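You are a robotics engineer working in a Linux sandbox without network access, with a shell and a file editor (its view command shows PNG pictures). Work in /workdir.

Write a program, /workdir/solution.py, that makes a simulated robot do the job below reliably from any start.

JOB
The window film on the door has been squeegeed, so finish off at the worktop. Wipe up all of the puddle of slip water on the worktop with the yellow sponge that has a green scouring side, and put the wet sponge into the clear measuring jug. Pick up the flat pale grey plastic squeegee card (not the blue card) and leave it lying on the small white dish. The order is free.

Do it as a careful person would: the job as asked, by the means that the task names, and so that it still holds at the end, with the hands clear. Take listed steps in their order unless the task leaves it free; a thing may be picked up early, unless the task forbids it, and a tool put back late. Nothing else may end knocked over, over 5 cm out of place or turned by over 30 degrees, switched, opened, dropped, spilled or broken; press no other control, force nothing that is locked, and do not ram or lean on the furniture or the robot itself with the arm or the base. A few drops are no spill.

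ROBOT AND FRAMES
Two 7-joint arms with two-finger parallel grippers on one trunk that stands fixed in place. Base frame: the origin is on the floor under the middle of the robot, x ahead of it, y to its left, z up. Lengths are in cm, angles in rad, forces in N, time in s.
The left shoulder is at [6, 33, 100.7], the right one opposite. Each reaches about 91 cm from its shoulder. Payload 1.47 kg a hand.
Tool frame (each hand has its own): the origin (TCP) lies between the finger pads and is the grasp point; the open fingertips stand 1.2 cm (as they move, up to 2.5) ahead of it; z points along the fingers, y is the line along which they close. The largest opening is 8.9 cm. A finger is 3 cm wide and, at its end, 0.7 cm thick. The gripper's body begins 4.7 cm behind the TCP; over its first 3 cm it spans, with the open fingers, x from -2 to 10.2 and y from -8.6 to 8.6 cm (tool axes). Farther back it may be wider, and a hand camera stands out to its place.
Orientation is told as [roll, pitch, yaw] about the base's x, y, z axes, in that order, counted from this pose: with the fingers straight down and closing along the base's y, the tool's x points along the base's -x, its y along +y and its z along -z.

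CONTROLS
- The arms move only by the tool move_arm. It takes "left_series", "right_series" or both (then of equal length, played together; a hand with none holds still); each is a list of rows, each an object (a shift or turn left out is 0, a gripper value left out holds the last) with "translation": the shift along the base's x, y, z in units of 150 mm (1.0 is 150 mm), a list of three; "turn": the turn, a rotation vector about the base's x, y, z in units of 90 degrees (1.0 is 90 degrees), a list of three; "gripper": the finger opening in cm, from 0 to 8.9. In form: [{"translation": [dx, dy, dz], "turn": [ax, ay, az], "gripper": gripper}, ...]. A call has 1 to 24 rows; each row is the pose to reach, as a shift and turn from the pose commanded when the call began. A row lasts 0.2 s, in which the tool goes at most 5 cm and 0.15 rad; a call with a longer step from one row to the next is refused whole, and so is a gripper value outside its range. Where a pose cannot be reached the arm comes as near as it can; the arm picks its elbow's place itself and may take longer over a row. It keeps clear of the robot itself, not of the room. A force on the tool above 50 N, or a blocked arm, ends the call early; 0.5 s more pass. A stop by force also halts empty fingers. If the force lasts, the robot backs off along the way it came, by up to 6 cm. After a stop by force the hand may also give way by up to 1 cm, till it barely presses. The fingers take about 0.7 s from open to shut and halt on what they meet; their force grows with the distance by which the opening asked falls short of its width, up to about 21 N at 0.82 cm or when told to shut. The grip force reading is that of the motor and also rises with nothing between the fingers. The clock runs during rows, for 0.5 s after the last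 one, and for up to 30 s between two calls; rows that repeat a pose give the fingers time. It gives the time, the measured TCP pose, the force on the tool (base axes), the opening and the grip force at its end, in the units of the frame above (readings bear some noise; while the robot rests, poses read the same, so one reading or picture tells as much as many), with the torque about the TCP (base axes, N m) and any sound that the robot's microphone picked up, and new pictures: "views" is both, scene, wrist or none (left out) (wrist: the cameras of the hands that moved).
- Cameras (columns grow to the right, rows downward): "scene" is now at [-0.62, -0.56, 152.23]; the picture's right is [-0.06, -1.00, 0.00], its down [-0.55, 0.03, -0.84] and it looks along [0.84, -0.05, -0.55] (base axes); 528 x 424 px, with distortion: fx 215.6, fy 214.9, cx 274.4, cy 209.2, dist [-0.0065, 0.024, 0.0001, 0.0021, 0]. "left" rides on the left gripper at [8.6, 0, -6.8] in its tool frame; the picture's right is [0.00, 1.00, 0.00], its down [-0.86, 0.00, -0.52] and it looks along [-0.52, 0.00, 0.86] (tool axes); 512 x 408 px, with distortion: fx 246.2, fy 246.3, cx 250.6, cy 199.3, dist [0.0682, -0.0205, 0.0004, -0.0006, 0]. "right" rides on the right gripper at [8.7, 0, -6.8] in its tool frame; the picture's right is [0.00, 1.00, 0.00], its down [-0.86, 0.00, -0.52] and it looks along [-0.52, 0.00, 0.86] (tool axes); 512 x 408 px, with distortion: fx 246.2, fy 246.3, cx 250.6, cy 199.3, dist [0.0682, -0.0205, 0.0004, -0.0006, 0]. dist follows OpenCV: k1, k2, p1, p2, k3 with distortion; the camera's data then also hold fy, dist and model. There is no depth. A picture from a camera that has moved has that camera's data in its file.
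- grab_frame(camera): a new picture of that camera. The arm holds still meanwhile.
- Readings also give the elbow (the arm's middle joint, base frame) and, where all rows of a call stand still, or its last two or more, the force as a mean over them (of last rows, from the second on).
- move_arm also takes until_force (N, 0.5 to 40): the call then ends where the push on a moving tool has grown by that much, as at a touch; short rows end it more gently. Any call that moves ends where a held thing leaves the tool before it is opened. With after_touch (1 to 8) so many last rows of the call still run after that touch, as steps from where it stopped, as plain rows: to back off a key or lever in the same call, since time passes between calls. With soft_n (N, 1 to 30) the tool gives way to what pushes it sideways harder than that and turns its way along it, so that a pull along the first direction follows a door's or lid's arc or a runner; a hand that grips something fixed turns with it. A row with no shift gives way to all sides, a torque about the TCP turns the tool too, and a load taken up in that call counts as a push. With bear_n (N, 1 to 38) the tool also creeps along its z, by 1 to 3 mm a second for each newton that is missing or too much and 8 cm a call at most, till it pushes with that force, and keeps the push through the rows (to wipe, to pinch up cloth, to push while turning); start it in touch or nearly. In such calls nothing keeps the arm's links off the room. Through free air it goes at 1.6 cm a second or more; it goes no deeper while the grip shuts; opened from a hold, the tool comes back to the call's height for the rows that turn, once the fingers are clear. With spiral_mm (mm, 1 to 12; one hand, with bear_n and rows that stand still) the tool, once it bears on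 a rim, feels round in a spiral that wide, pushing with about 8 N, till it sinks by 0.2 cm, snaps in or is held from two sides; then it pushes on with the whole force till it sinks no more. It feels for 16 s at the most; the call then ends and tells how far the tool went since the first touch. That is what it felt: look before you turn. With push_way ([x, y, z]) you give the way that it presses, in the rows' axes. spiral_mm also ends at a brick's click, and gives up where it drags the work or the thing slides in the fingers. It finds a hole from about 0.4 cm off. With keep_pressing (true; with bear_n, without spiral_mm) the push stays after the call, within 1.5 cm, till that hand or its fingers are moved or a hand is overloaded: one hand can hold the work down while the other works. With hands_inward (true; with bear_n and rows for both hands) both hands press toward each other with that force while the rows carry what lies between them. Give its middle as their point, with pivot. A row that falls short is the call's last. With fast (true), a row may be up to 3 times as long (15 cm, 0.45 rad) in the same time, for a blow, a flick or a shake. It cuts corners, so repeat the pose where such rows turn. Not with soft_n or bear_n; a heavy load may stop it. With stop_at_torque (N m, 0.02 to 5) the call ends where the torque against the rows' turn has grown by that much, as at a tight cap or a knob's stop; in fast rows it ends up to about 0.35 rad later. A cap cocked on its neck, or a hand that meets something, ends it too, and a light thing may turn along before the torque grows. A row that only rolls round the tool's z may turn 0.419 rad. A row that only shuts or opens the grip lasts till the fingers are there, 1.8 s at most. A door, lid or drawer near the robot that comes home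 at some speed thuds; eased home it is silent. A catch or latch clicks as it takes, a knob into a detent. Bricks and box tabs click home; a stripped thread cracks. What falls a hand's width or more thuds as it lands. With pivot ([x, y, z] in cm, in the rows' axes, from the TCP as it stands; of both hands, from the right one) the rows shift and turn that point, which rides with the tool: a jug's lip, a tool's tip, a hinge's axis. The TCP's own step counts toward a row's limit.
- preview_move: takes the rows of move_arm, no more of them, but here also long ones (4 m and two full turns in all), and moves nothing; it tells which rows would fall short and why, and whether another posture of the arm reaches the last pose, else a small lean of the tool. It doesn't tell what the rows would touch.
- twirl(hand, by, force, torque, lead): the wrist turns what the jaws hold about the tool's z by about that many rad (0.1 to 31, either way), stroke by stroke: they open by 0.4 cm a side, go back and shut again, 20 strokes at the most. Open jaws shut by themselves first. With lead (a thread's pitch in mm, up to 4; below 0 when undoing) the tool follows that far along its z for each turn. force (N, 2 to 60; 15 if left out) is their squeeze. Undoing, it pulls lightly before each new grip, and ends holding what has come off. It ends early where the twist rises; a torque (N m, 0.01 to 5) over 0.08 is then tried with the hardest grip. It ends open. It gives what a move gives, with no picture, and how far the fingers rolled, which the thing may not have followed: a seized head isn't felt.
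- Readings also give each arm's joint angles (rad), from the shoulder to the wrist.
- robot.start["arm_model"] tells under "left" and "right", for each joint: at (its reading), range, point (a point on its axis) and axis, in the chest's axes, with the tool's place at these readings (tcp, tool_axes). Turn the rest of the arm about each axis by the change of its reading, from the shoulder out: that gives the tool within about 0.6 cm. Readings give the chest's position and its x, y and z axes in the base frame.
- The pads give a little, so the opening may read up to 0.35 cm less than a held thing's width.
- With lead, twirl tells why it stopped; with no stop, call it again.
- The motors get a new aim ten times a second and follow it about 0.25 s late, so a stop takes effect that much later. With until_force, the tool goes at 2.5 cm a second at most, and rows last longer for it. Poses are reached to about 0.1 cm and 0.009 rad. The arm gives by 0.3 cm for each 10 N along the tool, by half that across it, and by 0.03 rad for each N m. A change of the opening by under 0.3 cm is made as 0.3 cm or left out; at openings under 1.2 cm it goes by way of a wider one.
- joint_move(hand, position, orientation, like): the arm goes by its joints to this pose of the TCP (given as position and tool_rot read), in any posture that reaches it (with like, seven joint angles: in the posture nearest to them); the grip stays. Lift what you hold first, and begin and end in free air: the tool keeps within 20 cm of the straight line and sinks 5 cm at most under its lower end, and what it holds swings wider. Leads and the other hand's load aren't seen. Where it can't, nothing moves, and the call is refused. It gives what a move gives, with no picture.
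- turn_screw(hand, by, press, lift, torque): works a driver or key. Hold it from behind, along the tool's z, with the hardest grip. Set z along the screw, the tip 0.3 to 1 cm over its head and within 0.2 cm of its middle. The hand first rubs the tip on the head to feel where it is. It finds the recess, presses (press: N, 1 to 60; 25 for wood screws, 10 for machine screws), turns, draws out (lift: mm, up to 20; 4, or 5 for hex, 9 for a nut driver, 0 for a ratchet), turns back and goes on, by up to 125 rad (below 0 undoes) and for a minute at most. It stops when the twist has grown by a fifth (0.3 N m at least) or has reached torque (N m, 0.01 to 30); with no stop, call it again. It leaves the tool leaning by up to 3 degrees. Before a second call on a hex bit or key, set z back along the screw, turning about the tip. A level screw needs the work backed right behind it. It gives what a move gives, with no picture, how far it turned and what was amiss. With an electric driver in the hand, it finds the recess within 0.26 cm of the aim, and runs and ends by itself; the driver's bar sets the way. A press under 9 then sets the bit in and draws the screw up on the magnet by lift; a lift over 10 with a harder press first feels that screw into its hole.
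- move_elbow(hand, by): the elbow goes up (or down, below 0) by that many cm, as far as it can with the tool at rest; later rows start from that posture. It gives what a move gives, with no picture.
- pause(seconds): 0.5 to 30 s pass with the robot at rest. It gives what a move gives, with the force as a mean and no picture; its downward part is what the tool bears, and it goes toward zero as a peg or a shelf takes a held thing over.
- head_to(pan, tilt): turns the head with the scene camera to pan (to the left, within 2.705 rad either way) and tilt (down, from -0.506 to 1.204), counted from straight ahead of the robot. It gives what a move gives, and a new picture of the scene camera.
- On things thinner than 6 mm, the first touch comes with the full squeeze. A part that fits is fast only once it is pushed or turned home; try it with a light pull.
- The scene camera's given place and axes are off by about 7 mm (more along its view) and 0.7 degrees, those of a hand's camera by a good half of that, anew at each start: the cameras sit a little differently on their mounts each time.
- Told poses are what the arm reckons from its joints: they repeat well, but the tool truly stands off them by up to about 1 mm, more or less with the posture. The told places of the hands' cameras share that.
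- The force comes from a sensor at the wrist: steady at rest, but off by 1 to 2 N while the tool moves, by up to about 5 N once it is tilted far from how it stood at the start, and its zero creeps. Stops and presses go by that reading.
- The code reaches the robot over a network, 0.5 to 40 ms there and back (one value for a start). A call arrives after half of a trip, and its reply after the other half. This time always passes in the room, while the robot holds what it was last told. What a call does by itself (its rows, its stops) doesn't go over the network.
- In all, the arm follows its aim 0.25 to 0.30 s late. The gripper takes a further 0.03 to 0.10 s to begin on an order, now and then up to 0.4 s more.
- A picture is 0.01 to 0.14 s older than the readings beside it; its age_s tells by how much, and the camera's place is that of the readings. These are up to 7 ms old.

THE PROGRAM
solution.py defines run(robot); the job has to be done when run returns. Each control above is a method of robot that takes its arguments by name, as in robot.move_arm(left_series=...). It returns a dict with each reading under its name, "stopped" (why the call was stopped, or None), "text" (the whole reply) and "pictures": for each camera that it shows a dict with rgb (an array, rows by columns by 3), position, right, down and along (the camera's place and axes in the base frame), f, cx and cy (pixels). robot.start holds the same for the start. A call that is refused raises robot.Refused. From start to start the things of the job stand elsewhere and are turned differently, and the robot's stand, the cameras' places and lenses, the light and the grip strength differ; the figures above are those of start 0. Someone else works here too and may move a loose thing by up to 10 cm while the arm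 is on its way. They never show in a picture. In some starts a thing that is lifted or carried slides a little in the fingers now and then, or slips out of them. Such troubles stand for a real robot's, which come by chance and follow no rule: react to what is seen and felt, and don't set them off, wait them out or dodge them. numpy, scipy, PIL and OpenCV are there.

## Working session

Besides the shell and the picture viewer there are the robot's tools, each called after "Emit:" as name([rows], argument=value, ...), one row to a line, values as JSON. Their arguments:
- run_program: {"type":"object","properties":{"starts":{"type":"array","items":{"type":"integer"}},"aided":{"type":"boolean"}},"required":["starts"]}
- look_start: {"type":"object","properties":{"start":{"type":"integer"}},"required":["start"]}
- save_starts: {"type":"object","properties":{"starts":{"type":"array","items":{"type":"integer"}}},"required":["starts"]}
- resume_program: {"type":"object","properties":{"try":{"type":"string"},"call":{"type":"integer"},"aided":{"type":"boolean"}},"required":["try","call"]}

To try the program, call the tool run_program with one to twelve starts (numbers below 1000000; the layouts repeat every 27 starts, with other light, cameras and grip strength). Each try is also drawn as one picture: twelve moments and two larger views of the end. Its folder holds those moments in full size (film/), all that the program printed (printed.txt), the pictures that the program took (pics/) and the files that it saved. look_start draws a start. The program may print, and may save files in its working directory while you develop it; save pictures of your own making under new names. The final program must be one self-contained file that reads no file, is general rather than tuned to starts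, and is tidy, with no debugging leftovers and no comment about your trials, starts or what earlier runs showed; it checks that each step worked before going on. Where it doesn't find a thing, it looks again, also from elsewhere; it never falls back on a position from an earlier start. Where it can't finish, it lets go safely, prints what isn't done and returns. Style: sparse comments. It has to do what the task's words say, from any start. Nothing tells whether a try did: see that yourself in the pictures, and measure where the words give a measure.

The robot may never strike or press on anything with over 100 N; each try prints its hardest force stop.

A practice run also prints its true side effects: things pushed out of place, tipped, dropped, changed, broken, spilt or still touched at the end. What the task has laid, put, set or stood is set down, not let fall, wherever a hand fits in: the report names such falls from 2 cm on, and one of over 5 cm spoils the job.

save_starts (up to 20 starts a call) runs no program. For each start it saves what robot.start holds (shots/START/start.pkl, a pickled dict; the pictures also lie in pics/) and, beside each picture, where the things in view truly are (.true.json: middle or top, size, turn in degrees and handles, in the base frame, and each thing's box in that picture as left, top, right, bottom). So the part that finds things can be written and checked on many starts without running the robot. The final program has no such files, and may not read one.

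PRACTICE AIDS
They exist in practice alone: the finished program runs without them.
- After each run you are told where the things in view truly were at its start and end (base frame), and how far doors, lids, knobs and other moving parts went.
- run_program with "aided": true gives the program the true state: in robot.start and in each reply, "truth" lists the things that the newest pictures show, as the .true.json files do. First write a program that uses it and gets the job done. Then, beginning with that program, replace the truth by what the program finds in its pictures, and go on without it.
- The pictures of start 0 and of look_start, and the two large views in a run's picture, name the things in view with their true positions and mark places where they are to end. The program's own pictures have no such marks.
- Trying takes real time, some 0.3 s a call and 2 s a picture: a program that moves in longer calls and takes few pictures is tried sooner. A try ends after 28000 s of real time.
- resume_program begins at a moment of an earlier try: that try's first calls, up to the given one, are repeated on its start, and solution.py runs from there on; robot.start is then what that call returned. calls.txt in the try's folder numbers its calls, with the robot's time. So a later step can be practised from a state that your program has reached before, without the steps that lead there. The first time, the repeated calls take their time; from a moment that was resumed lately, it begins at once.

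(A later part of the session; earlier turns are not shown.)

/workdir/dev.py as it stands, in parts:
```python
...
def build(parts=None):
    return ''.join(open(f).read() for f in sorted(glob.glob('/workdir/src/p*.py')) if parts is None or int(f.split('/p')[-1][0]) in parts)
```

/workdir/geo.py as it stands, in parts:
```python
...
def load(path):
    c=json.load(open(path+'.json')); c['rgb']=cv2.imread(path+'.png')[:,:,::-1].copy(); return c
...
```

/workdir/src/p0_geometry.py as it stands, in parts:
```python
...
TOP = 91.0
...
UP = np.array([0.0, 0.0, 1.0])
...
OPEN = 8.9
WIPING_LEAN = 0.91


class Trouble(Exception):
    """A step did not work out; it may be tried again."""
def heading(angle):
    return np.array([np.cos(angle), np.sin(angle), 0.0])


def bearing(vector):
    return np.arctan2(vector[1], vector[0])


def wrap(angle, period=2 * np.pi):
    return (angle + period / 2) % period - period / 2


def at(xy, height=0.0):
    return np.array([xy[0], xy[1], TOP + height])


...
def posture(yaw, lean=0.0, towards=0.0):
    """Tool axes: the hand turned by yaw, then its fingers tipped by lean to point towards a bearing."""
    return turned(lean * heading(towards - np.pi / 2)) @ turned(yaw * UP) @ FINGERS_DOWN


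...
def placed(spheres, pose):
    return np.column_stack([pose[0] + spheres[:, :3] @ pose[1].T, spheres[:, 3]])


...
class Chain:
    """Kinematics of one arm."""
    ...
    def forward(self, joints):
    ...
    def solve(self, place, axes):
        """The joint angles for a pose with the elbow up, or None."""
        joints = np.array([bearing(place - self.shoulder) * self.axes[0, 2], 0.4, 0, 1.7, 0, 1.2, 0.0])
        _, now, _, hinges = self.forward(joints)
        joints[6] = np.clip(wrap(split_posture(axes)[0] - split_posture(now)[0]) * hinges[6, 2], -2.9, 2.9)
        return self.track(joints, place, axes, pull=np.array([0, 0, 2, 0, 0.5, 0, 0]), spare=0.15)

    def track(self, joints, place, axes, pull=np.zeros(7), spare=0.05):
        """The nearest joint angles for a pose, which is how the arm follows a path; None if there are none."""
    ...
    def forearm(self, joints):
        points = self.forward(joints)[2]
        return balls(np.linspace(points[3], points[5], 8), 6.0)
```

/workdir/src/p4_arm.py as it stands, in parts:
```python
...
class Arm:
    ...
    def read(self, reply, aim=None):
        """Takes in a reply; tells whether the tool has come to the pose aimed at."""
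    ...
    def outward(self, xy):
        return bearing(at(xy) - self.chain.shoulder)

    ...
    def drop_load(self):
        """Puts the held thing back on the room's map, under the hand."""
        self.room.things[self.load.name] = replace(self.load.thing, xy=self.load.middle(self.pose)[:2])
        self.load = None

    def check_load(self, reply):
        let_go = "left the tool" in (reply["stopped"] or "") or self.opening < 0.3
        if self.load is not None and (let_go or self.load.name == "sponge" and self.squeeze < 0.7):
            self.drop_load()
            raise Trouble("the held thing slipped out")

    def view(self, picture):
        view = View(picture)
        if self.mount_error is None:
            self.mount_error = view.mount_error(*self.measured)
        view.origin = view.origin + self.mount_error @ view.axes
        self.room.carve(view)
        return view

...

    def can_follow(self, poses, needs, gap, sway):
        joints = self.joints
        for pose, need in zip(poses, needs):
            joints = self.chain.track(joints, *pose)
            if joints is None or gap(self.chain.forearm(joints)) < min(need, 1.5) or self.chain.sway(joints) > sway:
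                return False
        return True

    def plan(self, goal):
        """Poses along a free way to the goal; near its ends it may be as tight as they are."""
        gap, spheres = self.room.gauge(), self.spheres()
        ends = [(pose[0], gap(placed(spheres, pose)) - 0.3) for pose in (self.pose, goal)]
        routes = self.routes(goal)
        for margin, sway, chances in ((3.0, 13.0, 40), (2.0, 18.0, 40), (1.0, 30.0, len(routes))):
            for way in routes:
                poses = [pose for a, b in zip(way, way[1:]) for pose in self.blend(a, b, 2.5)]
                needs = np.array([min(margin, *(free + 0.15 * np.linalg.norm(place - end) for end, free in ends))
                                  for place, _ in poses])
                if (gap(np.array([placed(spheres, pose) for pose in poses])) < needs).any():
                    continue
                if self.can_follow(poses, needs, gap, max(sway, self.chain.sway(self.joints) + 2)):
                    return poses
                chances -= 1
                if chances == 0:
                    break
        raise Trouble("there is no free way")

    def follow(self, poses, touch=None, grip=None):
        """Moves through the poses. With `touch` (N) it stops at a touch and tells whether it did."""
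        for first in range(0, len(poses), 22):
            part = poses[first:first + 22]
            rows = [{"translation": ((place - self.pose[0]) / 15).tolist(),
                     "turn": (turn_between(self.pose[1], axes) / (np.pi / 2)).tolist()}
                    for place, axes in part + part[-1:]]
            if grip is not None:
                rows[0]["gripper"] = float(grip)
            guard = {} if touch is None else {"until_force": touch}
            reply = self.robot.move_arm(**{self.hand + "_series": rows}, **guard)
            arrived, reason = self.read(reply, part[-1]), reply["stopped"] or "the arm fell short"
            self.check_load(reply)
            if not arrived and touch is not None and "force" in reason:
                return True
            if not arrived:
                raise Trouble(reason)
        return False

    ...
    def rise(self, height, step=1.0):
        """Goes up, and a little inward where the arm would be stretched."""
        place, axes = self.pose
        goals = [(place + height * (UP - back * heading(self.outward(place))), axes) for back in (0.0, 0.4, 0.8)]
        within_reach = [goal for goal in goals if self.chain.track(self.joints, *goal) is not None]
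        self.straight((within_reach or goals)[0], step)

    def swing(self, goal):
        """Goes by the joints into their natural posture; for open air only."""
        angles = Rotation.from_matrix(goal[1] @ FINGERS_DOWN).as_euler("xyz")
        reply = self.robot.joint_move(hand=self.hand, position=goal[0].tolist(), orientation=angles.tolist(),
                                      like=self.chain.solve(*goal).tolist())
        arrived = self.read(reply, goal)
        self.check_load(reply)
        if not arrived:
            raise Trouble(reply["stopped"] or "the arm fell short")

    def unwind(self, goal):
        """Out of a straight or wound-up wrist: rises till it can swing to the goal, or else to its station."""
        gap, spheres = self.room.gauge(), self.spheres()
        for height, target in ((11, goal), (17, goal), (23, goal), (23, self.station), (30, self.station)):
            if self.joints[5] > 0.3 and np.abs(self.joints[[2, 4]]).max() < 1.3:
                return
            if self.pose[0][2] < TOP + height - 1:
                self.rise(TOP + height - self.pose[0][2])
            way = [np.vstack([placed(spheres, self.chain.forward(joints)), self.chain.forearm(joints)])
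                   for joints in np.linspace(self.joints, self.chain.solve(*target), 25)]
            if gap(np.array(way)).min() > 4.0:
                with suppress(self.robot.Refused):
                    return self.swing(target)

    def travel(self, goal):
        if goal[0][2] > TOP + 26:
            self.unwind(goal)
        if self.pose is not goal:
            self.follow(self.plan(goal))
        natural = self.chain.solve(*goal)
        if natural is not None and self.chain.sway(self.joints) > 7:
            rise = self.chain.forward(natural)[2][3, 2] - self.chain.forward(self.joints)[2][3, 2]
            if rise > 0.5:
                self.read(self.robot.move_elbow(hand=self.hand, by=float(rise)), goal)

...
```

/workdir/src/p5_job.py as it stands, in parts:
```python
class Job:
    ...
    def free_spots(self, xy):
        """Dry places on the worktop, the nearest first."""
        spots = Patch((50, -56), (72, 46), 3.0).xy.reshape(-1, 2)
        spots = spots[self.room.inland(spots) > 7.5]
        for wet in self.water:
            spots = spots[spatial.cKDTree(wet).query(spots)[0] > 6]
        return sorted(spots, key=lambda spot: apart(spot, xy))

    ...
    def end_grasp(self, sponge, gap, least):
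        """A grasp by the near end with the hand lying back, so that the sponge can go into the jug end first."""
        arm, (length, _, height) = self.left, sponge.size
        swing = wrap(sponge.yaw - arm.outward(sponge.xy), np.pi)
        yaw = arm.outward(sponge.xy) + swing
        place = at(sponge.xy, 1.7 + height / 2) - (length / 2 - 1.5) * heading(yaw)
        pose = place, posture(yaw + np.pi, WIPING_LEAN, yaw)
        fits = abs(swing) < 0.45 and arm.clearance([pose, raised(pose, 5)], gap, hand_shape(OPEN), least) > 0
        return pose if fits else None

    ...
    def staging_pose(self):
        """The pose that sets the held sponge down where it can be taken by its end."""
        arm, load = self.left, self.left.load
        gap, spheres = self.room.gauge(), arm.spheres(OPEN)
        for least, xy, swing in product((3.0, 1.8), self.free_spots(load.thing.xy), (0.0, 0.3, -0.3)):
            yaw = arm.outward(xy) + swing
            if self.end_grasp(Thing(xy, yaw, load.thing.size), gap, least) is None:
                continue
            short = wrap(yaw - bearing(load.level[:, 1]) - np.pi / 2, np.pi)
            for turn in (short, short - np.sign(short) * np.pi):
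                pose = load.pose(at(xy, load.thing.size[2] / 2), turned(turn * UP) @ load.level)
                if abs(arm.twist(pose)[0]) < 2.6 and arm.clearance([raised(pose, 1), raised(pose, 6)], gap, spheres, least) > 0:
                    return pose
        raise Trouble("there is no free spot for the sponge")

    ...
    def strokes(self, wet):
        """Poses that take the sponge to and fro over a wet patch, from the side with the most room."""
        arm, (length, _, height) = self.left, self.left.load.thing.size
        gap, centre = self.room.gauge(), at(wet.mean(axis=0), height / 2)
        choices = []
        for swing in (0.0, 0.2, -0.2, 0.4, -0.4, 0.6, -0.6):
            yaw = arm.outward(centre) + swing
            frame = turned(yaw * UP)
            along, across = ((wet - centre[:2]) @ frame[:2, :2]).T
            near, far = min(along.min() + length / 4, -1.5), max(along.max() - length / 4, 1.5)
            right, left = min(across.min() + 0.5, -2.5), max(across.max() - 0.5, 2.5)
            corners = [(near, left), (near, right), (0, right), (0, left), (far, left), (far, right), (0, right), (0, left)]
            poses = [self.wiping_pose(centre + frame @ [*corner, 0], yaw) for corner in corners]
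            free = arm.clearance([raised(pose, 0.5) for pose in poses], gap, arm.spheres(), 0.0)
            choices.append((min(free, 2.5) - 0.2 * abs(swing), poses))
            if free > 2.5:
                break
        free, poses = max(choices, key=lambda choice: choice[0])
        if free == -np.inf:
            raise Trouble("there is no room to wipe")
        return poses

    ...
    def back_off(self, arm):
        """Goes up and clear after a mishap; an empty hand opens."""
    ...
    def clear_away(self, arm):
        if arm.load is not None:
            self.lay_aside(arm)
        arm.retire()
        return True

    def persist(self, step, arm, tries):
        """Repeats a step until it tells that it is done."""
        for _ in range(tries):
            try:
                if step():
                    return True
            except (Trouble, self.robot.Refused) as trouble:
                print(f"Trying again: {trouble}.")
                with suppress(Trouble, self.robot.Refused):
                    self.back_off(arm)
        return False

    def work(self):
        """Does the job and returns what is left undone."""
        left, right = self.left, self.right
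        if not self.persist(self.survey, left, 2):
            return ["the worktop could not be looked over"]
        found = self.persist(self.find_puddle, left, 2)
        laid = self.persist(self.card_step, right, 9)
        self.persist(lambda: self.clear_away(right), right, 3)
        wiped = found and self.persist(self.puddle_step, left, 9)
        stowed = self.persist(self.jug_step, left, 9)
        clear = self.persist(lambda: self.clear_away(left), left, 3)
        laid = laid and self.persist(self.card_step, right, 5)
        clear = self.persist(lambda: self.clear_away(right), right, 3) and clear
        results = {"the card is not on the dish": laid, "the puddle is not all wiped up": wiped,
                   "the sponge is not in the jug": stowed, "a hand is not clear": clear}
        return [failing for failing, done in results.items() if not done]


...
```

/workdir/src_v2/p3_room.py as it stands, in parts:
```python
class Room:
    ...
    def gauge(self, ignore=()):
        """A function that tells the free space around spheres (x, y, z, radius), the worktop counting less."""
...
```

Emit:
run_program(starts=[65,73], aided=true)

```text
start 65: the program ran to its end; ended at 193 s after 119 calls; force stops 0; side effects: none; picture: runs/021_start65/film.png
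truly, at the start (base frame, cm): sponge middle [60.6, 15.6, 92.6]; measuring jug middle [58.8, 41.4, 98.2], turned -23.0 degrees; plastic card middle [68.6, -35.8, 91.3], turned 13.0 degrees; key dish middle [67.7, -49.9, 92.2], turned 17.0 degrees
truly, at the end (base frame, cm): sponge middle [59.4, 19.0, 92.6]; measuring jug middle [58.8, 41.4, 98.2], turned -23.0 degrees; plastic card middle [67.7, -49.7, 93.7], turned 13.0 degrees; key dish middle [67.7, -49.9, 92.2], turned 17.0 degrees; sprayer trigger middle [78.8, 43.6, 111.5], turned to -0.0 degrees (shut 0.0, open 22.0); spray head middle [81.4, 44.6, 104.2], turned 20.0 degrees
truly, parts that move: sprayer trigger turns from 0 (shut) to 22 (open) degrees: -0 at the start, -0 to -0 on the way, -0 at the end; tool drawer slides from 0 (shut) to 420 (open) mm: 0 at the start, 0 to 0 on the way, 0 at the end; tape drawer slides from 0 (shut) to 420 (open) mm: 0 at the start, 0 to 0 on the way, 0 at the end
Trying again: there is no free way.
Trying again: there is no free way.
Trying again: there is no free way.
Trying again: there is no free way.
Trying again: there is no free way.
Trying again: there is no free way.
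Trying again: there is no free way.
Trying again: there is no free way.
Trying again: there is no free way.
Not done: the sponge is not in the jug.

start 73: the program ran to its end; ended at 211 s after 123 calls; force stops 0; side effects: none; picture: runs/021_start73/film.png
truly, at the start (base frame, cm): sponge middle [69.6, 14.4, 92.6]; measuring jug middle [58.4, 41.9, 98.2], turned -163.0 degrees; plastic card middle [57.3, -24.9, 91.3], turned -146.0 degrees; key dish middle [66.8, -41.6, 92.2], turned -44.0 degrees
truly, at the end (base frame, cm): sponge middle [62.1, 18.9, 92.6]; measuring jug middle [58.4, 41.9, 98.2], turned -163.0 degrees; plastic card middle [66.3, -41.7, 93.7], turned -146.0 degrees; key dish middle [66.8, -41.6, 92.2], turned -44.0 degrees; sprayer trigger middle [78.5, 43.6, 111.5], turned to -0.0 degrees (shut 0.0, open 22.0); spray head middle [81.1, 44.6, 104.2], turned 20.0 degrees
truly, parts that move: sprayer trigger turns from 0 (shut) to 22 (open) degrees: -0 at the start, -0 to -0 on the way, -0 at the end; tool drawer slides from 0 (shut) to 420 (open) mm: 0 at the start, 0 to 0 on the way, 0 at the end; tape drawer slides from 0 (shut) to 420 (open) mm: 0 at the start, 0 to 0 on the way, 0 at the end
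Trying again: the arm fell short.
Trying again: the arm fell short.
Trying again: there is no free way.
Trying again: there is no free way.
Trying again: there is no free way.
Trying again: there is no free way.
Trying again: there is no free way.
Trying again: there is no free way.
Trying again: there is no free way.
Not done: the sponge is not in the jug.
```

```bash
cd /workdir && for s in 65 73; do awk '/\] wipe /{f=1} f' runs/021_start$s/dbg.txt | grep -v -E "right|back_off|put_in_jug" | sed -E 's/F \[[^]]*\]//; s/sponge\[.*//; s/ +/ /g' | cut -c1-210 | head -24; echo; done
```

```text
[ 48 108.3] wipe ndarray -> None (0.3s)
[ 49 110.3] move_arm left 7 [64.2, 3.34, 101.98] o 4.76 3.6 q [-2.2, -0.4, 2.3, 1.7, -1.9, -0.5, 2.0] 
[ 50 110.3] joint_move REFUSED it found no way there; nothing moved
[ 51 112.5] move_arm left 8 [64.19, 3.28, 108.0] o 4.76 3.8 q [-2.1, -0.5, 2.1, 1.4, -2.1, -0.7, 2.3] 
[ 52 112.5] joint_move REFUSED it found no way there; nothing moved
[ 53 114.7] move_arm left 8 [64.15, 3.36, 113.94] o 4.76 3.7 q [-2.1, -0.6, 2.0, 1.2, -2.1, -0.9, 2.5] 
[ 54 114.7] joint_move REFUSED it found no way there; nothing moved
[ 55 114.7] joint_move REFUSED it found no way there; nothing moved
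[ 56 117.1] move_arm left 9 [61.69, 4.55, 120.95] o 4.76 3.6 q [-2.2, -0.6, 2.0, 0.9, -2.2, -1.1, 2.6] 
[ 57 117.1] joint_move REFUSED it found no way there; nothing moved
[ 57 117.1] unwind [ 59.6 19.9 118.5] yaw149 lean34>-31 -> None (0.1s)
[ 57 117.1] plan [ 59.6 19.9 118.5] yaw149 lean34>-31 -> list7 (0.0s)
[ 58 119.3] move_arm left 8 [59.55, 19.96, 118.46] o 4.76 3.4 q [-2.6, -0.6, 2.0, 0.8, -2.1, -1.5, 2.5] 
[ 59 119.3] grab_frame left 
[ 60 119.3] plan [ 66.8 -19.5 110.5] yaw-167 lean34>13 -> list11 (0.0s)
[ 62 122.4] unwind [ 50. -28.5 129. ] yaw-174 lean43>6 -> None (0.0s)
[ 62 122.4] plan [ 50. -28.5 129. ] yaw-174 lean43>6 -> list11 (0.0s)
[ 63 125.5] water_left -> list0 (0.5s)
[ 64 125.5] joint_move REFUSED it found no way there; nothing moved
[ 65 125.5] joint_move REFUSED it found no way there; nothing moved
[ 66 125.5] joint_move REFUSED it found no way there; nothing moved
[ 67 125.5] joint_move REFUSED it found no way there; nothing moved
[ 68 127.3] move_arm left 5 [57.59, 20.37, 120.98] o 4.76 4.0 q [-2.6, -0.6, 2.0, 0.7, -2.1, -1.6, 2.5] 
[ 69 127.3] joint_move REFUSED it found no way there; nothing moved

[ 48 108.1] wipe ndarray -> None (0.3s)
[ 49 110.1] move_arm left 7 [64.35, 3.35, 101.91] o 4.81 4.1 q [-0.1, 0.4, 0.8, 1.6, 2.3, -0.4, -2.5] 
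[ 50 110.1] joint_move REFUSED it found no way there; nothing moved
[ 51 112.3] move_arm left 8 [64.34, 3.36, 107.91] o 4.81 3.9 q [-0.2, 0.5, 1.0, 1.4, 2.3, -0.6, -2.6] 
[ 52 112.3] joint_move REFUSED it found no way there; nothing moved
[ 53 114.5] move_arm left 8 [64.36, 3.35, 113.87] o 4.81 3.7 q [-0.1, 0.6, 1.0, 1.1, 2.4, -0.8, -2.8] 
[ 54 114.5] joint_move REFUSED it found no way there; nothing moved
[ 55 114.5] joint_move REFUSED it found no way there; nothing moved
[ 56 117.0] move_arm left 9 [61.81, 4.56, 120.9] o 4.81 4.5 q [-0.1, 0.6, 1.1, 0.9, 2.4, -1.0, -2.8] 
[ 57 117.0] joint_move REFUSED it found no way there; nothing moved
[ 57 117.0] unwind [ 59.7 19.9 118.5] yaw149 lean34>-31 -> None (0.1s)
[ 57 117.0] plan [ 59.7 19.9 118.5] yaw149 lean34>-31 -> list14 (5.7s)
[ 58 126.3] move_arm left 15 [59.72, 19.85, 118.35] o 4.81 4.1 q [-0.3, 0.8, 1.6, 0.8, 2.1, -1.5, -3.0] 
[ 59 126.3] grab_frame left 
[ 60 126.3] plan [ 66.9 -19.5 110.5] yaw-168 lean34>12 -> list11 (0.0s)
[ 62 129.4] unwind [ 50. -28.5 129. ] yaw-174 lean43>6 -> None (0.0s)
[ 62 129.4] plan [ 50. -28.5 129. ] yaw-174 lean43>6 -> list11 (0.0s)
[ 63 132.4] water_left -> list0 (6.1s)
[ 64 132.4] joint_move REFUSED it found no way there; nothing moved
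[ 65 132.4] joint_move REFUSED it found no way there; nothing moved
[ 66 132.4] joint_move REFUSED it found no way there; nothing moved
[ 67 132.4] joint_move REFUSED it found no way there; nothing moved
[ 68 133.7] move_arm left 4 [59.59, 19.84, 119.6] o 4.81 4.1 q [-0.2, 0.9, 1.8, 0.6, 1.8, -1.7, -3.1] left hand out of reach, approached as far as the arm can: row 2 (row 2: joint 6, 7 at its end (1 is at the s
[ 68 133.7] unwind [ 60. 20.2 118.5] yaw-136 lean34>44 RAISED Trouble('the arm fell short')
```

```bash
cd /workdir && cat > t11.py <<'E'
import glob,re,pickle,numpy as np,dev
S={}; exec(dev.build(),S); globals().update({k:v for k,v in S.items() if not k.startswith('__')})
st=pickle.load(open('shots/0/start.pkl','rb')); ch=Chain(st,'left')
def reach(P,R,yaw):
    q=ch.solve(P+10*UP,posture(yaw+np.pi,0.3,yaw))
    if q is None: return None
    for t in np.linspace(0,1,12):
        q=ch.track(q,P+10*UP*(1-t),posture(yaw+np.pi,0.3+t*(WIPING_LEAN-0.3),yaw),pull=np.array([0,0,0.6,0,0,0,0]))
        if q is None: return None
    return q
np.set_printoptions(precision=2,suppress=True,linewidth=200)
for xy in ((67,-2),(72,-8),(62,4),(54,8),(58,16),(56,28),(62,14),(70,14),(75,25),(62,40)):
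    o=bearing(at(xy)-ch.shoulder); print(xy)
    for sw in (-0.6,0.25,0.4,0.6,0.8,1.0):
        yaw=o+sw; P=at(xy,3.3)-3*heading(yaw); R=posture(yaw+np.pi,WIPING_LEAN,yaw)
        q=reach(P,R,yaw); n=ch.solve(P,R)
        print('   ',sw,q,'solve',None if n is None else n[[1,2,4,5]])
E
python3 t11.py
```

```text
(67, -2)
    -0.6 [ 0.37  0.42  0.03  1.8   1.32  0.56 -1.78] solve [0.42 0.04 1.31 0.56]
    0.25 [ 0.5   0.39 -0.03  1.86 -1.6   0.16  1.74] solve [ 0.39 -0.03 -1.59  0.16]
    0.4 [ 0.58  0.39 -0.03  1.86 -1.47  0.33  1.75] solve [ 0.39 -0.03 -1.46  0.33]
    0.6 [ 0.67  0.42 -0.03  1.8  -1.32  0.56  1.78] solve [ 0.42 -0.04 -1.31  0.56]
    0.8 [ 0.75  0.5  -0.03  1.68 -1.18  0.79  1.81] solve [ 0.5  -0.04 -1.18  0.78]
    1.0 [ 0.8   0.61 -0.03  1.49 -1.06  1.01  1.85] solve [ 0.61 -0.04 -1.05  1.01]
(72, -8)
    -0.6 None solve [0.66 0.05 1.14 0.58]
    0.25 None solve [ 0.6  -0.07 -1.21  0.16]
    0.4 None solve [ 0.61 -0.06 -1.21  0.34]
    0.6 None solve [ 0.66 -0.05 -1.14  0.58]
    0.8 None solve [ 0.75 -0.05 -1.05  0.82]
    1.0 None solve [ 0.91 -0.05 -0.95  1.08]
(62, 4)
    -0.6 [ 0.31  0.21  0.03  2.08  1.42  0.56 -1.91] solve [0.21 0.02 1.42 0.57]
    0.25 [ 0.46  0.18 -0.03  2.11 -1.85  0.17  1.98] solve [ 0.18 -0.   -1.83  0.17]
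    0.4 [ 0.54  0.18 -0.03  2.12 -1.63  0.34  1.92] solve [ 0.18 -0.02 -1.63  0.34]
    0.6 [ 0.65  0.21 -0.03  2.08 -1.42  0.56  1.91] solve [ 0.21 -0.02 -1.42  0.57]
    0.8 [ 0.73  0.28 -0.03  1.98 -1.26  0.78  1.94] solve [ 0.28 -0.02 -1.26  0.78]
    1.0 [ 0.79  0.38 -0.03  1.82 -1.11  0.99  1.97] solve [ 0.38 -0.03 -1.12  0.99]
(54, 8)
    -0.6 [ 0.33 -0.05 -0.03  2.39  1.48  0.59 -2.01] solve [-0.05 -0.01  1.48  0.59]
    0.25 [ 0.41 -0.08  0.03  2.4  -2.    0.18  2.14] solve [-0.08  0.   -1.99  0.18]
    0.4 [ 0.5  -0.09  0.03  2.43 -1.73  0.35  2.03] solve [-0.09  0.01 -1.72  0.36]
    0.6 [ 0.63 -0.05  0.03  2.39 -1.48  0.59  2.01] solve [-0.05  0.01 -1.48  0.59]
    0.8 [ 0.73  0.03  0.02  2.29 -1.3   0.81  2.04] solve [ 0.03  0.   -1.3   0.8 ]
    1.0 [ 0.8   0.13  0.02  2.16 -1.15  1.    2.09] solve [ 0.13 -0.01 -1.15  1.  ]
(58, 16)
    -0.6 [ 0.18 -0.03 -0.03  2.37  1.48  0.59 -2.  ] solve [-0.03 -0.01  1.48  0.59]
    0.25 [ 0.25 -0.06  0.03  2.38 -2.    0.18  2.14] solve [-0.06  0.   -1.98  0.18]
    0.4 [ 0.33 -0.07  0.03  2.41 -1.72  0.35  2.02] solve [-0.07  0.   -1.72  0.36]
    0.6 [ 0.46 -0.03  0.03  2.37 -1.48  0.59  2.  ] solve [-0.03  0.01 -1.48  0.59]
    0.8 [ 0.56  0.04  0.02  2.27 -1.3   0.8   2.04] solve [ 0.04  0.   -1.3   0.8 ]
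    1.0 [ 0.64  0.15  0.02  2.14 -1.15  1.    2.08] solve [ 0.14 -0.01 -1.15  1.  ]
(56, 28)
    -0.6 [-0.07 -0.17 -0.03  2.52  1.47  0.6  -2.02] solve [-0.17 -0.01  1.47  0.6 ]
    0.25 [ 0.03 -0.21  0.03  2.53 -2.02  0.18  2.16] solve [-0.21 -0.01 -2.    0.18]
    0.4 [ 0.12 -0.21  0.03  2.56 -1.72  0.35  2.03] solve [-0.22  0.01 -1.72  0.36]
    0.6 [ 0.27 -0.17  0.03  2.52 -1.48  0.6   2.02] solve [-0.17  0.01 -1.47  0.6 ]
    0.8 [ 0.37 -0.09  0.03  2.42 -1.29  0.82  2.06] solve [-0.09  0.01 -1.29  0.82]
    1.0 [ 0.44  0.02  0.03  2.29 -1.15  1.02  2.12] solve [ 0.02  0.   -1.14  1.02]
(62, 14)
    -0.6 [ 0.16  0.1   0.01  2.22  1.46  0.57 -1.96] solve [0.1  0.01 1.46 0.57]
    0.25 [ 0.3   0.07 -0.01  2.24 -1.93  0.18  2.07] solve [ 0.07  0.   -1.92  0.18]
    0.4 [ 0.38  0.07 -0.01  2.26 -1.69  0.35  1.98] solve [ 0.07 -0.   -1.68  0.35]
    0.6 [ 0.49  0.1  -0.01  2.22 -1.46  0.57  1.96] solve [ 0.1  -0.01 -1.46  0.57]
    0.8 [ 0.58  0.17 -0.01  2.12 -1.29  0.79  1.99] solve [ 0.17 -0.01 -1.28  0.79]
    1.0 [ 0.66  0.27 -0.03  1.98 -1.14  0.99  2.03] solve [ 0.27 -0.02 -1.13  0.99]
(70, 14)
    -0.6 [ 0.13  0.32  0.03  1.94  1.38  0.56 -1.85] solve [0.32 0.03 1.37 0.56]
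    0.25 [ 0.27  0.29 -0.03  1.98 -1.73  0.16  1.87] solve [ 0.29 -0.01 -1.72  0.16]
    0.4 [ 0.35  0.28 -0.03  1.99 -1.56  0.33  1.84] solve [ 0.28 -0.02 -1.55  0.33]
    0.6 [ 0.45  0.32 -0.03  1.94 -1.38  0.56  1.85] solve [ 0.32 -0.03 -1.37  0.56]
    0.8 [ 0.52  0.39 -0.03  1.83 -1.22  0.78  1.88] solve [ 0.39 -0.03 -1.22  0.78]
    1.0 [ 0.58  0.49 -0.03  1.67 -1.09  1.    1.91] solve [ 0.49 -0.03 -1.09  1.  ]
(75, 25)
    -0.6 [-0.03  0.4   0.03  1.84  1.33  0.56 -1.8 ] solve [0.4  0.03 1.33 0.56]
    0.25 [ 0.1   0.36 -0.03  1.89 -1.63  0.16  1.77] solve [ 0.36 -0.02 -1.62  0.16]
    0.4 [ 0.18  0.36 -0.03  1.89 -1.49  0.33  1.77] solve [ 0.36 -0.03 -1.49  0.33]
    0.6 [ 0.27  0.4  -0.03  1.84 -1.33  0.56  1.8 ] solve [ 0.4  -0.03 -1.33  0.56]
    0.8 [ 0.34  0.47 -0.03  1.72 -1.19  0.78  1.83] solve [ 0.47 -0.03 -1.19  0.78]
    1.0 [ 0.4   0.58 -0.03  1.54 -1.07  1.01  1.86] solve [ 0.58 -0.04 -1.06  1.01]
(62, 40)
    -0.6 [-0.27  0.02 -0.02  2.31  1.48  0.58 -1.99] solve [ 0.02 -0.    1.47  0.58]
    0.25 [-0.19 -0.01  0.03  2.33 -1.98  0.18  2.12] solve [-0.01  0.   -1.96  0.18]
    0.4 [-0.11 -0.02  0.03  2.35 -1.71  0.35  2.01] solve [-0.02  0.   -1.71  0.35]
    0.6 [ 0.02  0.02  0.02  2.31 -1.48  0.58  1.99] solve [ 0.02  0.   -1.47  0.58]
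    0.8 [ 0.13  0.09  0.01  2.22 -1.3   0.79  2.02] solve [ 0.09 -0.01 -1.29  0.8 ]
    1.0 [ 0.2   0.19 -0.    2.08 -1.15  0.99  2.06] solve [ 0.19 -0.01 -1.14  1.  ]
```

```bash
cd /workdir && python3 - <<'E'
def sub(f, a, b):
    s=open(f).read(); assert s.count(a)==1, (f,a,s.count(a))
    open(f,'w').write(s.replace(a,b))
def cut(f, a, b, new):
    s=open(f).read(); i=s.index(a); k=s.index(b,i)
    open(f,'w').write(s[:i]+new+s[k:])
g,p2,a,j='src/p0_geometry.py','src/p2_find.py','src/p4_arm.py','src/p5_job.py'
sub(g,'WIPING_LEAN = 0.91\n','''# The wiping hand lies back and points off to the left, since a straight wrist would flip over.
WIPING_LEAN, WIPING_SWING = 0.91, 0.8
''')
cut(a,'    def unwind(self','        natural = self.chain.solve(*goal)\n        if natural is not None and self.chain.sway','''    def unwind(self, goal):
        """If the joints have wound up, rises till it can swing to a high goal or to its station, and does so."""
        if self.joints[5] > 0.2 and abs(self.joints[4]) < 2.0 and abs(self.joints[2]) < 1.0:
            return
        gap, spheres = self.room.gauge(), self.spheres()
        for height, target in ((12, goal), (20, goal), (20, self.station), (28, self.station)):
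            if self.pose[0][2] < TOP + height - 1:
                self.rise(TOP + height - self.pose[0][2])
            way = [np.vstack([placed(spheres, self.chain.forward(joints)), self.chain.forearm(joints)])
                   for joints in np.linspace(self.joints, self.chain.solve(*target), 25)]
            if gap(np.array(way)).min() > 4.0:
                with suppress(self.robot.Refused):
                    return self.swing(target)

    def travel(self, goal):
        if self.load is None and goal[0][2] > TOP + 26:
            self.unwind(goal)
        if self.pose is not goal:
            self.follow(self.plan(goal))
''')
sub(a,'''        arrived = self.read(reply, goal)
        self.check_load(reply)
        if not arrived:
''','''        if not self.read(reply, goal):
''')
cut(a,'    def check_load(self','    def view(self','''    def has_lost_load(self, reason):
        slack = self.load.name == "sponge" and self.squeeze < 0.7
        return "left the tool" in reason or self.opening < 0.3 or slack

''')
sub(a,'''            self.check_load(reply)
''','''            if self.load is not None and self.has_lost_load(reason):
                self.drop_load()
                raise Trouble("the held thing slipped out")
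''')
cut(a,'    def can_follow(self','    def plan(self','''    def can_follow(self, poses, needs, gap, sway, bend):
        """Whether the arm gets along the poses with its elbow near the upright plane and its wrist bent."""
        joints = self.joints
        sway, bend = max(sway, self.chain.sway(joints) + 2), min(bend, joints[5] - 0.1)
        for pose, need in zip(poses, needs):
            joints = self.chain.track(joints, *pose)
            if joints is None or joints[5] < bend or self.chain.sway(joints) > sway:
                return False
            if gap(self.chain.forearm(joints)) < min(need, 1.5):
                return False
        return True

''')
sub(a,'for margin, sway, chances in ((3.0, 13.0, 40), (2.0, 18.0, 40), (1.0, 30.0, len(routes))):','for margin, sway, bend, chances in ((3.0, 13, 0.25, 40), (2.0, 18, 0.15, 40), (1.0, 30, -2, len(routes))):')
sub(a,'gap, max(sway, self.chain.sway(self.joints) + 2)):','gap, sway, bend):')
sub(j,'''        swing = wrap(sponge.yaw - arm.outward(sponge.xy), np.pi)
        yaw = arm.outward(sponge.xy) + swing
''','''        best_yaw = arm.outward(sponge.xy) + WIPING_SWING
        off = wrap(sponge.yaw - best_yaw, np.pi)
        yaw = best_yaw + off
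''')
sub(j,'fits = abs(swing) < 0.45 and','fits = abs(off) < 0.37 and')
sub(j,'''for least, xy, swing in product((3.0, 1.8), self.free_spots(load.thing.xy), (0.0, 0.3, -0.3)):
            yaw = arm.outward(xy) + swing''','''for least, xy, off in product((3.0, 1.8), self.free_spots(load.thing.xy), (0.0, -0.22, 0.22)):
            yaw = arm.outward(xy) + WIPING_SWING + off''')
sub(j,'''        for swing in (0.0, 0.2, -0.2, 0.4, -0.4, 0.6, -0.6):
            yaw = arm.outward(centre) + swing''','''        for off in (-0.1, 0.1, -0.3, 0.3, -0.8, -1.3):
            yaw = arm.outward(centre) + WIPING_SWING + off''')
sub(j,'min(free, 2.5) - 0.2 * abs(swing)','min(free, 2.5) - 2 * off ** 2')
cut(j,'    def persist(self','    def work(self','''    def persist(self, step, arm, tries):
        """Repeats a step until it tells that it is done; after every second mishap it starts afresh."""
        mishaps = 0
        for _ in range(tries):
            try:
                if step():
                    return True
            except (Trouble, self.robot.Refused) as trouble:
                print(f"Trying again: {trouble}.")
                mishaps += 1
                with suppress(Trouble, self.robot.Refused):
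                    self.back_off(arm)
                    if mishaps % 2 == 0:
                        self.clear_away(arm)
        return False

''')
E
python3 mk.py
```

```text
1161 lines
```

Emit:
run_program(starts=[65,73,69], aided=true)

```text
start 65: the program ran to its end; ended at 175 s after 82 calls; force stops 0; side effects: none; picture: runs/022_start65/film.png
truly, at the start (base frame, cm): sponge middle [60.6, 15.6, 92.6]; measuring jug middle [58.8, 41.4, 98.2], turned -23.0 degrees; plastic card middle [68.6, -35.8, 91.3], turned 13.0 degrees; key dish middle [67.7, -49.9, 92.2], turned 17.0 degrees
truly, at the end (base frame, cm): sponge middle [57.2, 42.3, 96.1]; measuring jug middle [58.6, 41.6, 98.2], turned -26.0 degrees; plastic card middle [67.7, -50.2, 93.7], turned 13.0 degrees; key dish middle [67.7, -49.9, 92.2], turned 17.0 degrees; sprayer trigger middle [78.8, 43.6, 111.5], turned to -0.0 degrees (shut 0.0, open 22.0); spray head middle [81.4, 44.6, 104.2], turned 20.0 degrees
truly, parts that move: sprayer trigger turns from 0 (shut) to 22 (open) degrees: -0 at the start, -0 to -0 on the way, -0 at the end; tool drawer slides from 0 (shut) to 420 (open) mm: 0 at the start, 0 to 0 on the way, 0 at the end; tape drawer slides from 0 (shut) to 420 (open) mm: 0 at the start, 0 to 0 on the way, 0 at the end
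Done.

start 73: the program ran to its end; ended at 177 s after 83 calls; force stops 0; side effects: none; picture: runs/022_start73/film.png
truly, at the start (base frame, cm): sponge middle [69.6, 14.4, 92.6]; measuring jug middle [58.4, 41.9, 98.2], turned -163.0 degrees; plastic card middle [57.3, -24.9, 91.3], turned -146.0 degrees; key dish middle [66.8, -41.6, 92.2], turned -44.0 degrees
truly, at the end (base frame, cm): sponge middle [59.4, 42.5, 96.1]; measuring jug middle [58.4, 41.9, 98.2], turned -163.0 degrees; plastic card middle [66.7, -42.0, 93.7], turned -145.0 degrees; key dish middle [66.8, -41.6, 92.2], turned -44.0 degrees; sprayer trigger middle [78.5, 43.6, 111.5], turned to -0.0 degrees (shut 0.0, open 22.0); spray head middle [81.1, 44.6, 104.2], turned 20.0 degrees
truly, parts that move: sprayer trigger turns from 0 (shut) to 22 (open) degrees: -0 at the start, -0 to -0 on the way, -0 at the end; tool drawer slides from 0 (shut) to 420 (open) mm: 0 at the start, 0 to 0 on the way, 0 at the end; tape drawer slides from 0 (shut) to 420 (open) mm: 0 at the start, 0 to 0 on the way, 0 at the end
Done.

start 69: the program ran to its end; ended at 178 s after 82 calls; force stops 0; side effects: none; picture: runs/022_start69/film.png
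truly, at the start (base frame, cm): sponge middle [84.7, 27.3, 92.6]; measuring jug middle [66.1, 34.6, 98.2], turned 124.0 degrees; plastic card middle [52.1, -33.9, 91.3], turned 153.0 degrees; key dish middle [70.1, -46.1, 92.2], turned 80.0 degrees
truly, at the end (base frame, cm): sponge middle [66.7, 33.6, 96.1]; measuring jug middle [66.1, 34.6, 98.2], turned 124.0 degrees; plastic card middle [75.7, -52.7, 93.7], turned 154.0 degrees; key dish middle [76.2, -52.3, 92.2], turned 77.0 degrees
truly, parts that move: tool drawer slides from 0 (shut) to 420 (open) mm: 0 at the start, 0 to 0 on the way, 0 at the end; sprayer trigger turns from 0 (shut) to 22 (open) degrees: -0 at the start, -0 to -0 on the way, -0 at the end; tape drawer slides from 0 (shut) to 420 (open) mm: 0 at the start, 0 to 0 on the way, 0 at the end; glass cleaner trigger turns from 0 (shut) to 20 (open) degrees: -0 at the start, -0 to -0 on the way, -0 at the end
Done.
```

```bash
cd /workdir && python3 rep.py 022; for s in 65 73 69; do awk '/take_sponge ->/{f=1} f' runs/022_start$s/dbg.txt | grep -E "left .* q |find_rim|jug 0.85" | sed -E 's/F \[[^]]*\]//; s/ o [0-9. ]*q/ q/; s/ +/ /g; s/move_arm left//; s/, / /g' | cut -c1-110 | awk 'NR==2||NR>8' | head -13; echo; done
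```

```text
65 Done. [ 82  175.2] fetch1 wipe1 elb0 J3=0.7 | 
69 Done. [ 82  178.3] fetch1 wipe1 elb0 J3=0.3 | 17:dish moved 8.7
73 Done. [ 83  176.5] fetch1 wipe1 elb1 J3=0.3 | 
[ 54 98.6]  17 [59.0 0.32 94.38] q [0.1 0.3 0.6 2.0 -1.5 0.8 1.9] stopped in row 17 (left hand): the force on 
[ 61 130.8]  5 [61.25 0.79 96.6] q [0.1 0.4 0.6 1.9 -1.4 0.8 1.8] 
[ 62 134.1]  13 [59.55 19.94 118.45] q [-0.1 -0.2 0.3 1.8 0.3 0.9 -0.5] 
[ 68 143.6]  14 [57.6 19.86 118.48] q [-0.1 0.0 0.6 1.6 -0.6 1.4 1.3] 
[ 69 143.6] jug 0.85 -> Thing([57.4 42.2] 340 h14.5+0.0 s0.75) (0.1s)
[ 70 149.2]  23 [56.26 42.72 115.63] q [-0.5 -0.2 0.2 1.8 0.4 1.1 2.3] 
[ 71 149.2] find_rim [57.4 42.2] -> [57.4 42. ] (0.0s)
[ 72 154.6]  23 [56.33 42.63 104.89] q [-0.5 -0.2 0.2 2.1 0.5 0.8 2.2] 
[ 73 155.5]  2 [56.31 42.66 104.38] q [-0.5 -0.2 0.2 2.1 0.5 0.8 2.2] 
[ 74 156.9]  3 [56.31 42.66 104.39] q [-0.5 -0.2 0.2 2.1 0.5 0.8 2.2] 
[ 75 159.3]  9 [56.35 42.63 115.64] q [-0.5 -0.2 0.2 1.9 0.4 1.1 2.3] 
[ 76 160.6]  3 [56.23 42.64 115.62] q [-0.5 -0.2 0.2 1.9 0.4 1.1 2.3] 
[ 77 165.9]  23 [48.2 40.56 118.42] q [-0.1 -0.6 -0.0 2.2 -0.0 0.9 0.0] 

[ 54 99.8]  17 [59.4 0.4 94.41] q [0.6 0.3 0.1 2.0 -1.4 0.7 1.9] stopped in row 17 (left hand): the force on t
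[ 61 132.0]  5 [61.42 0.78 96.63] q [0.6 0.3 0.1 1.9 -1.3 0.7 1.8] 
[ 62 135.2]  13 [59.7 19.89 118.48] q [0.4 -0.2 -0.2 1.8 0.2 0.9 -0.4] 
[ 68 144.8]  14 [59.98 20.12 118.4] q [0.4 0.1 0.1 1.5 -0.6 1.4 1.3] 
[ 69 144.8] jug 0.85 -> Thing([60.1 42.3] 190 h14.5+0.0 s0.73) (0.1s)
[ 70 150.5]  23 [59.01 42.71 115.65] q [0.0 -0.1 -0.3 1.8 0.3 1.1 2.4] 
[ 71 150.5] find_rim [60.1 42.3] -> [59.9 42.5] (0.0s)
[ 72 155.8]  23 [58.97 42.71 104.86] q [0.0 -0.1 -0.3 2.1 0.4 0.8 2.3] 
[ 73 156.8]  2 [58.99 42.73 104.41] q [0.0 -0.1 -0.3 2.1 0.4 0.8 2.3] 
[ 74 158.2]  3 [58.99 42.72 104.41] q [0.0 -0.1 -0.3 2.1 0.4 0.8 2.3] 
[ 75 160.5]  9 [58.97 42.65 115.68] q [0.0 -0.1 -0.3 1.8 0.3 1.1 2.4] 
[ 76 161.9]  3 [58.97 42.64 115.68] q [0.0 -0.1 -0.3 1.8 0.3 1.1 2.4] 
[ 77 167.1]  23 [50.86 40.68 118.42] q [0.3 -0.5 -0.3 2.1 -0.3 0.9 0.2] 

[ 53 103.6]  17 [59.14 -0.07 94.46] q [0.7 0.3 -0.0 2.0 -1.3 0.7 1.9] stopped in row 17 (left hand): the force
[ 60 133.4]  5 [61.39 0.25 96.68] q [0.7 0.3 -0.0 1.9 -1.3 0.6 1.8] 
[ 61 136.6]  13 [59.77 19.42 118.46] q [0.5 -0.1 -0.3 1.8 0.2 0.9 -0.4] 
[ 67 144.8]  7 [51.85 17.25 118.44] q [0.4 -0.4 0.1 2.0 -0.3 1.0 0.5] 
[ 68 144.8] jug 0.85 -> Thing([67.2 33.6] 120 h14.5+0.0 s0.70) (0.1s)
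[ 69 150.5]  23 [66.13 34.17 116.24] q [0.0 0.1 -0.2 1.5 0.4 1.1 2.4] 
[ 70 151.5]  2 [66.13 34.16 115.63] q [0.0 0.1 -0.2 1.5 0.4 1.1 2.4] 
[ 71 151.5] find_rim [67.2 33.6] -> [66.9 33.5] (0.0s)
[ 72 156.8]  23 [66.13 34.19 104.87] q [0.0 0.1 -0.1 1.8 0.4 0.8 2.3] 
[ 73 157.8]  2 [66.13 34.21 104.39] q [0.0 0.1 -0.1 1.8 0.4 0.8 2.3] 
[ 74 159.1]  3 [66.13 34.2 104.4] q [0.0 0.1 -0.1 1.8 0.4 0.8 2.3] 
[ 75 161.5]  9 [66.1 34.15 115.64] q [0.0 0.1 -0.2 1.5 0.4 1.1 2.4] 
[ 76 163.1]  3 [66.1 34.14 115.64] q [0.0 0.1 -0.2 1.5 0.4 1.1 2.4] 
```

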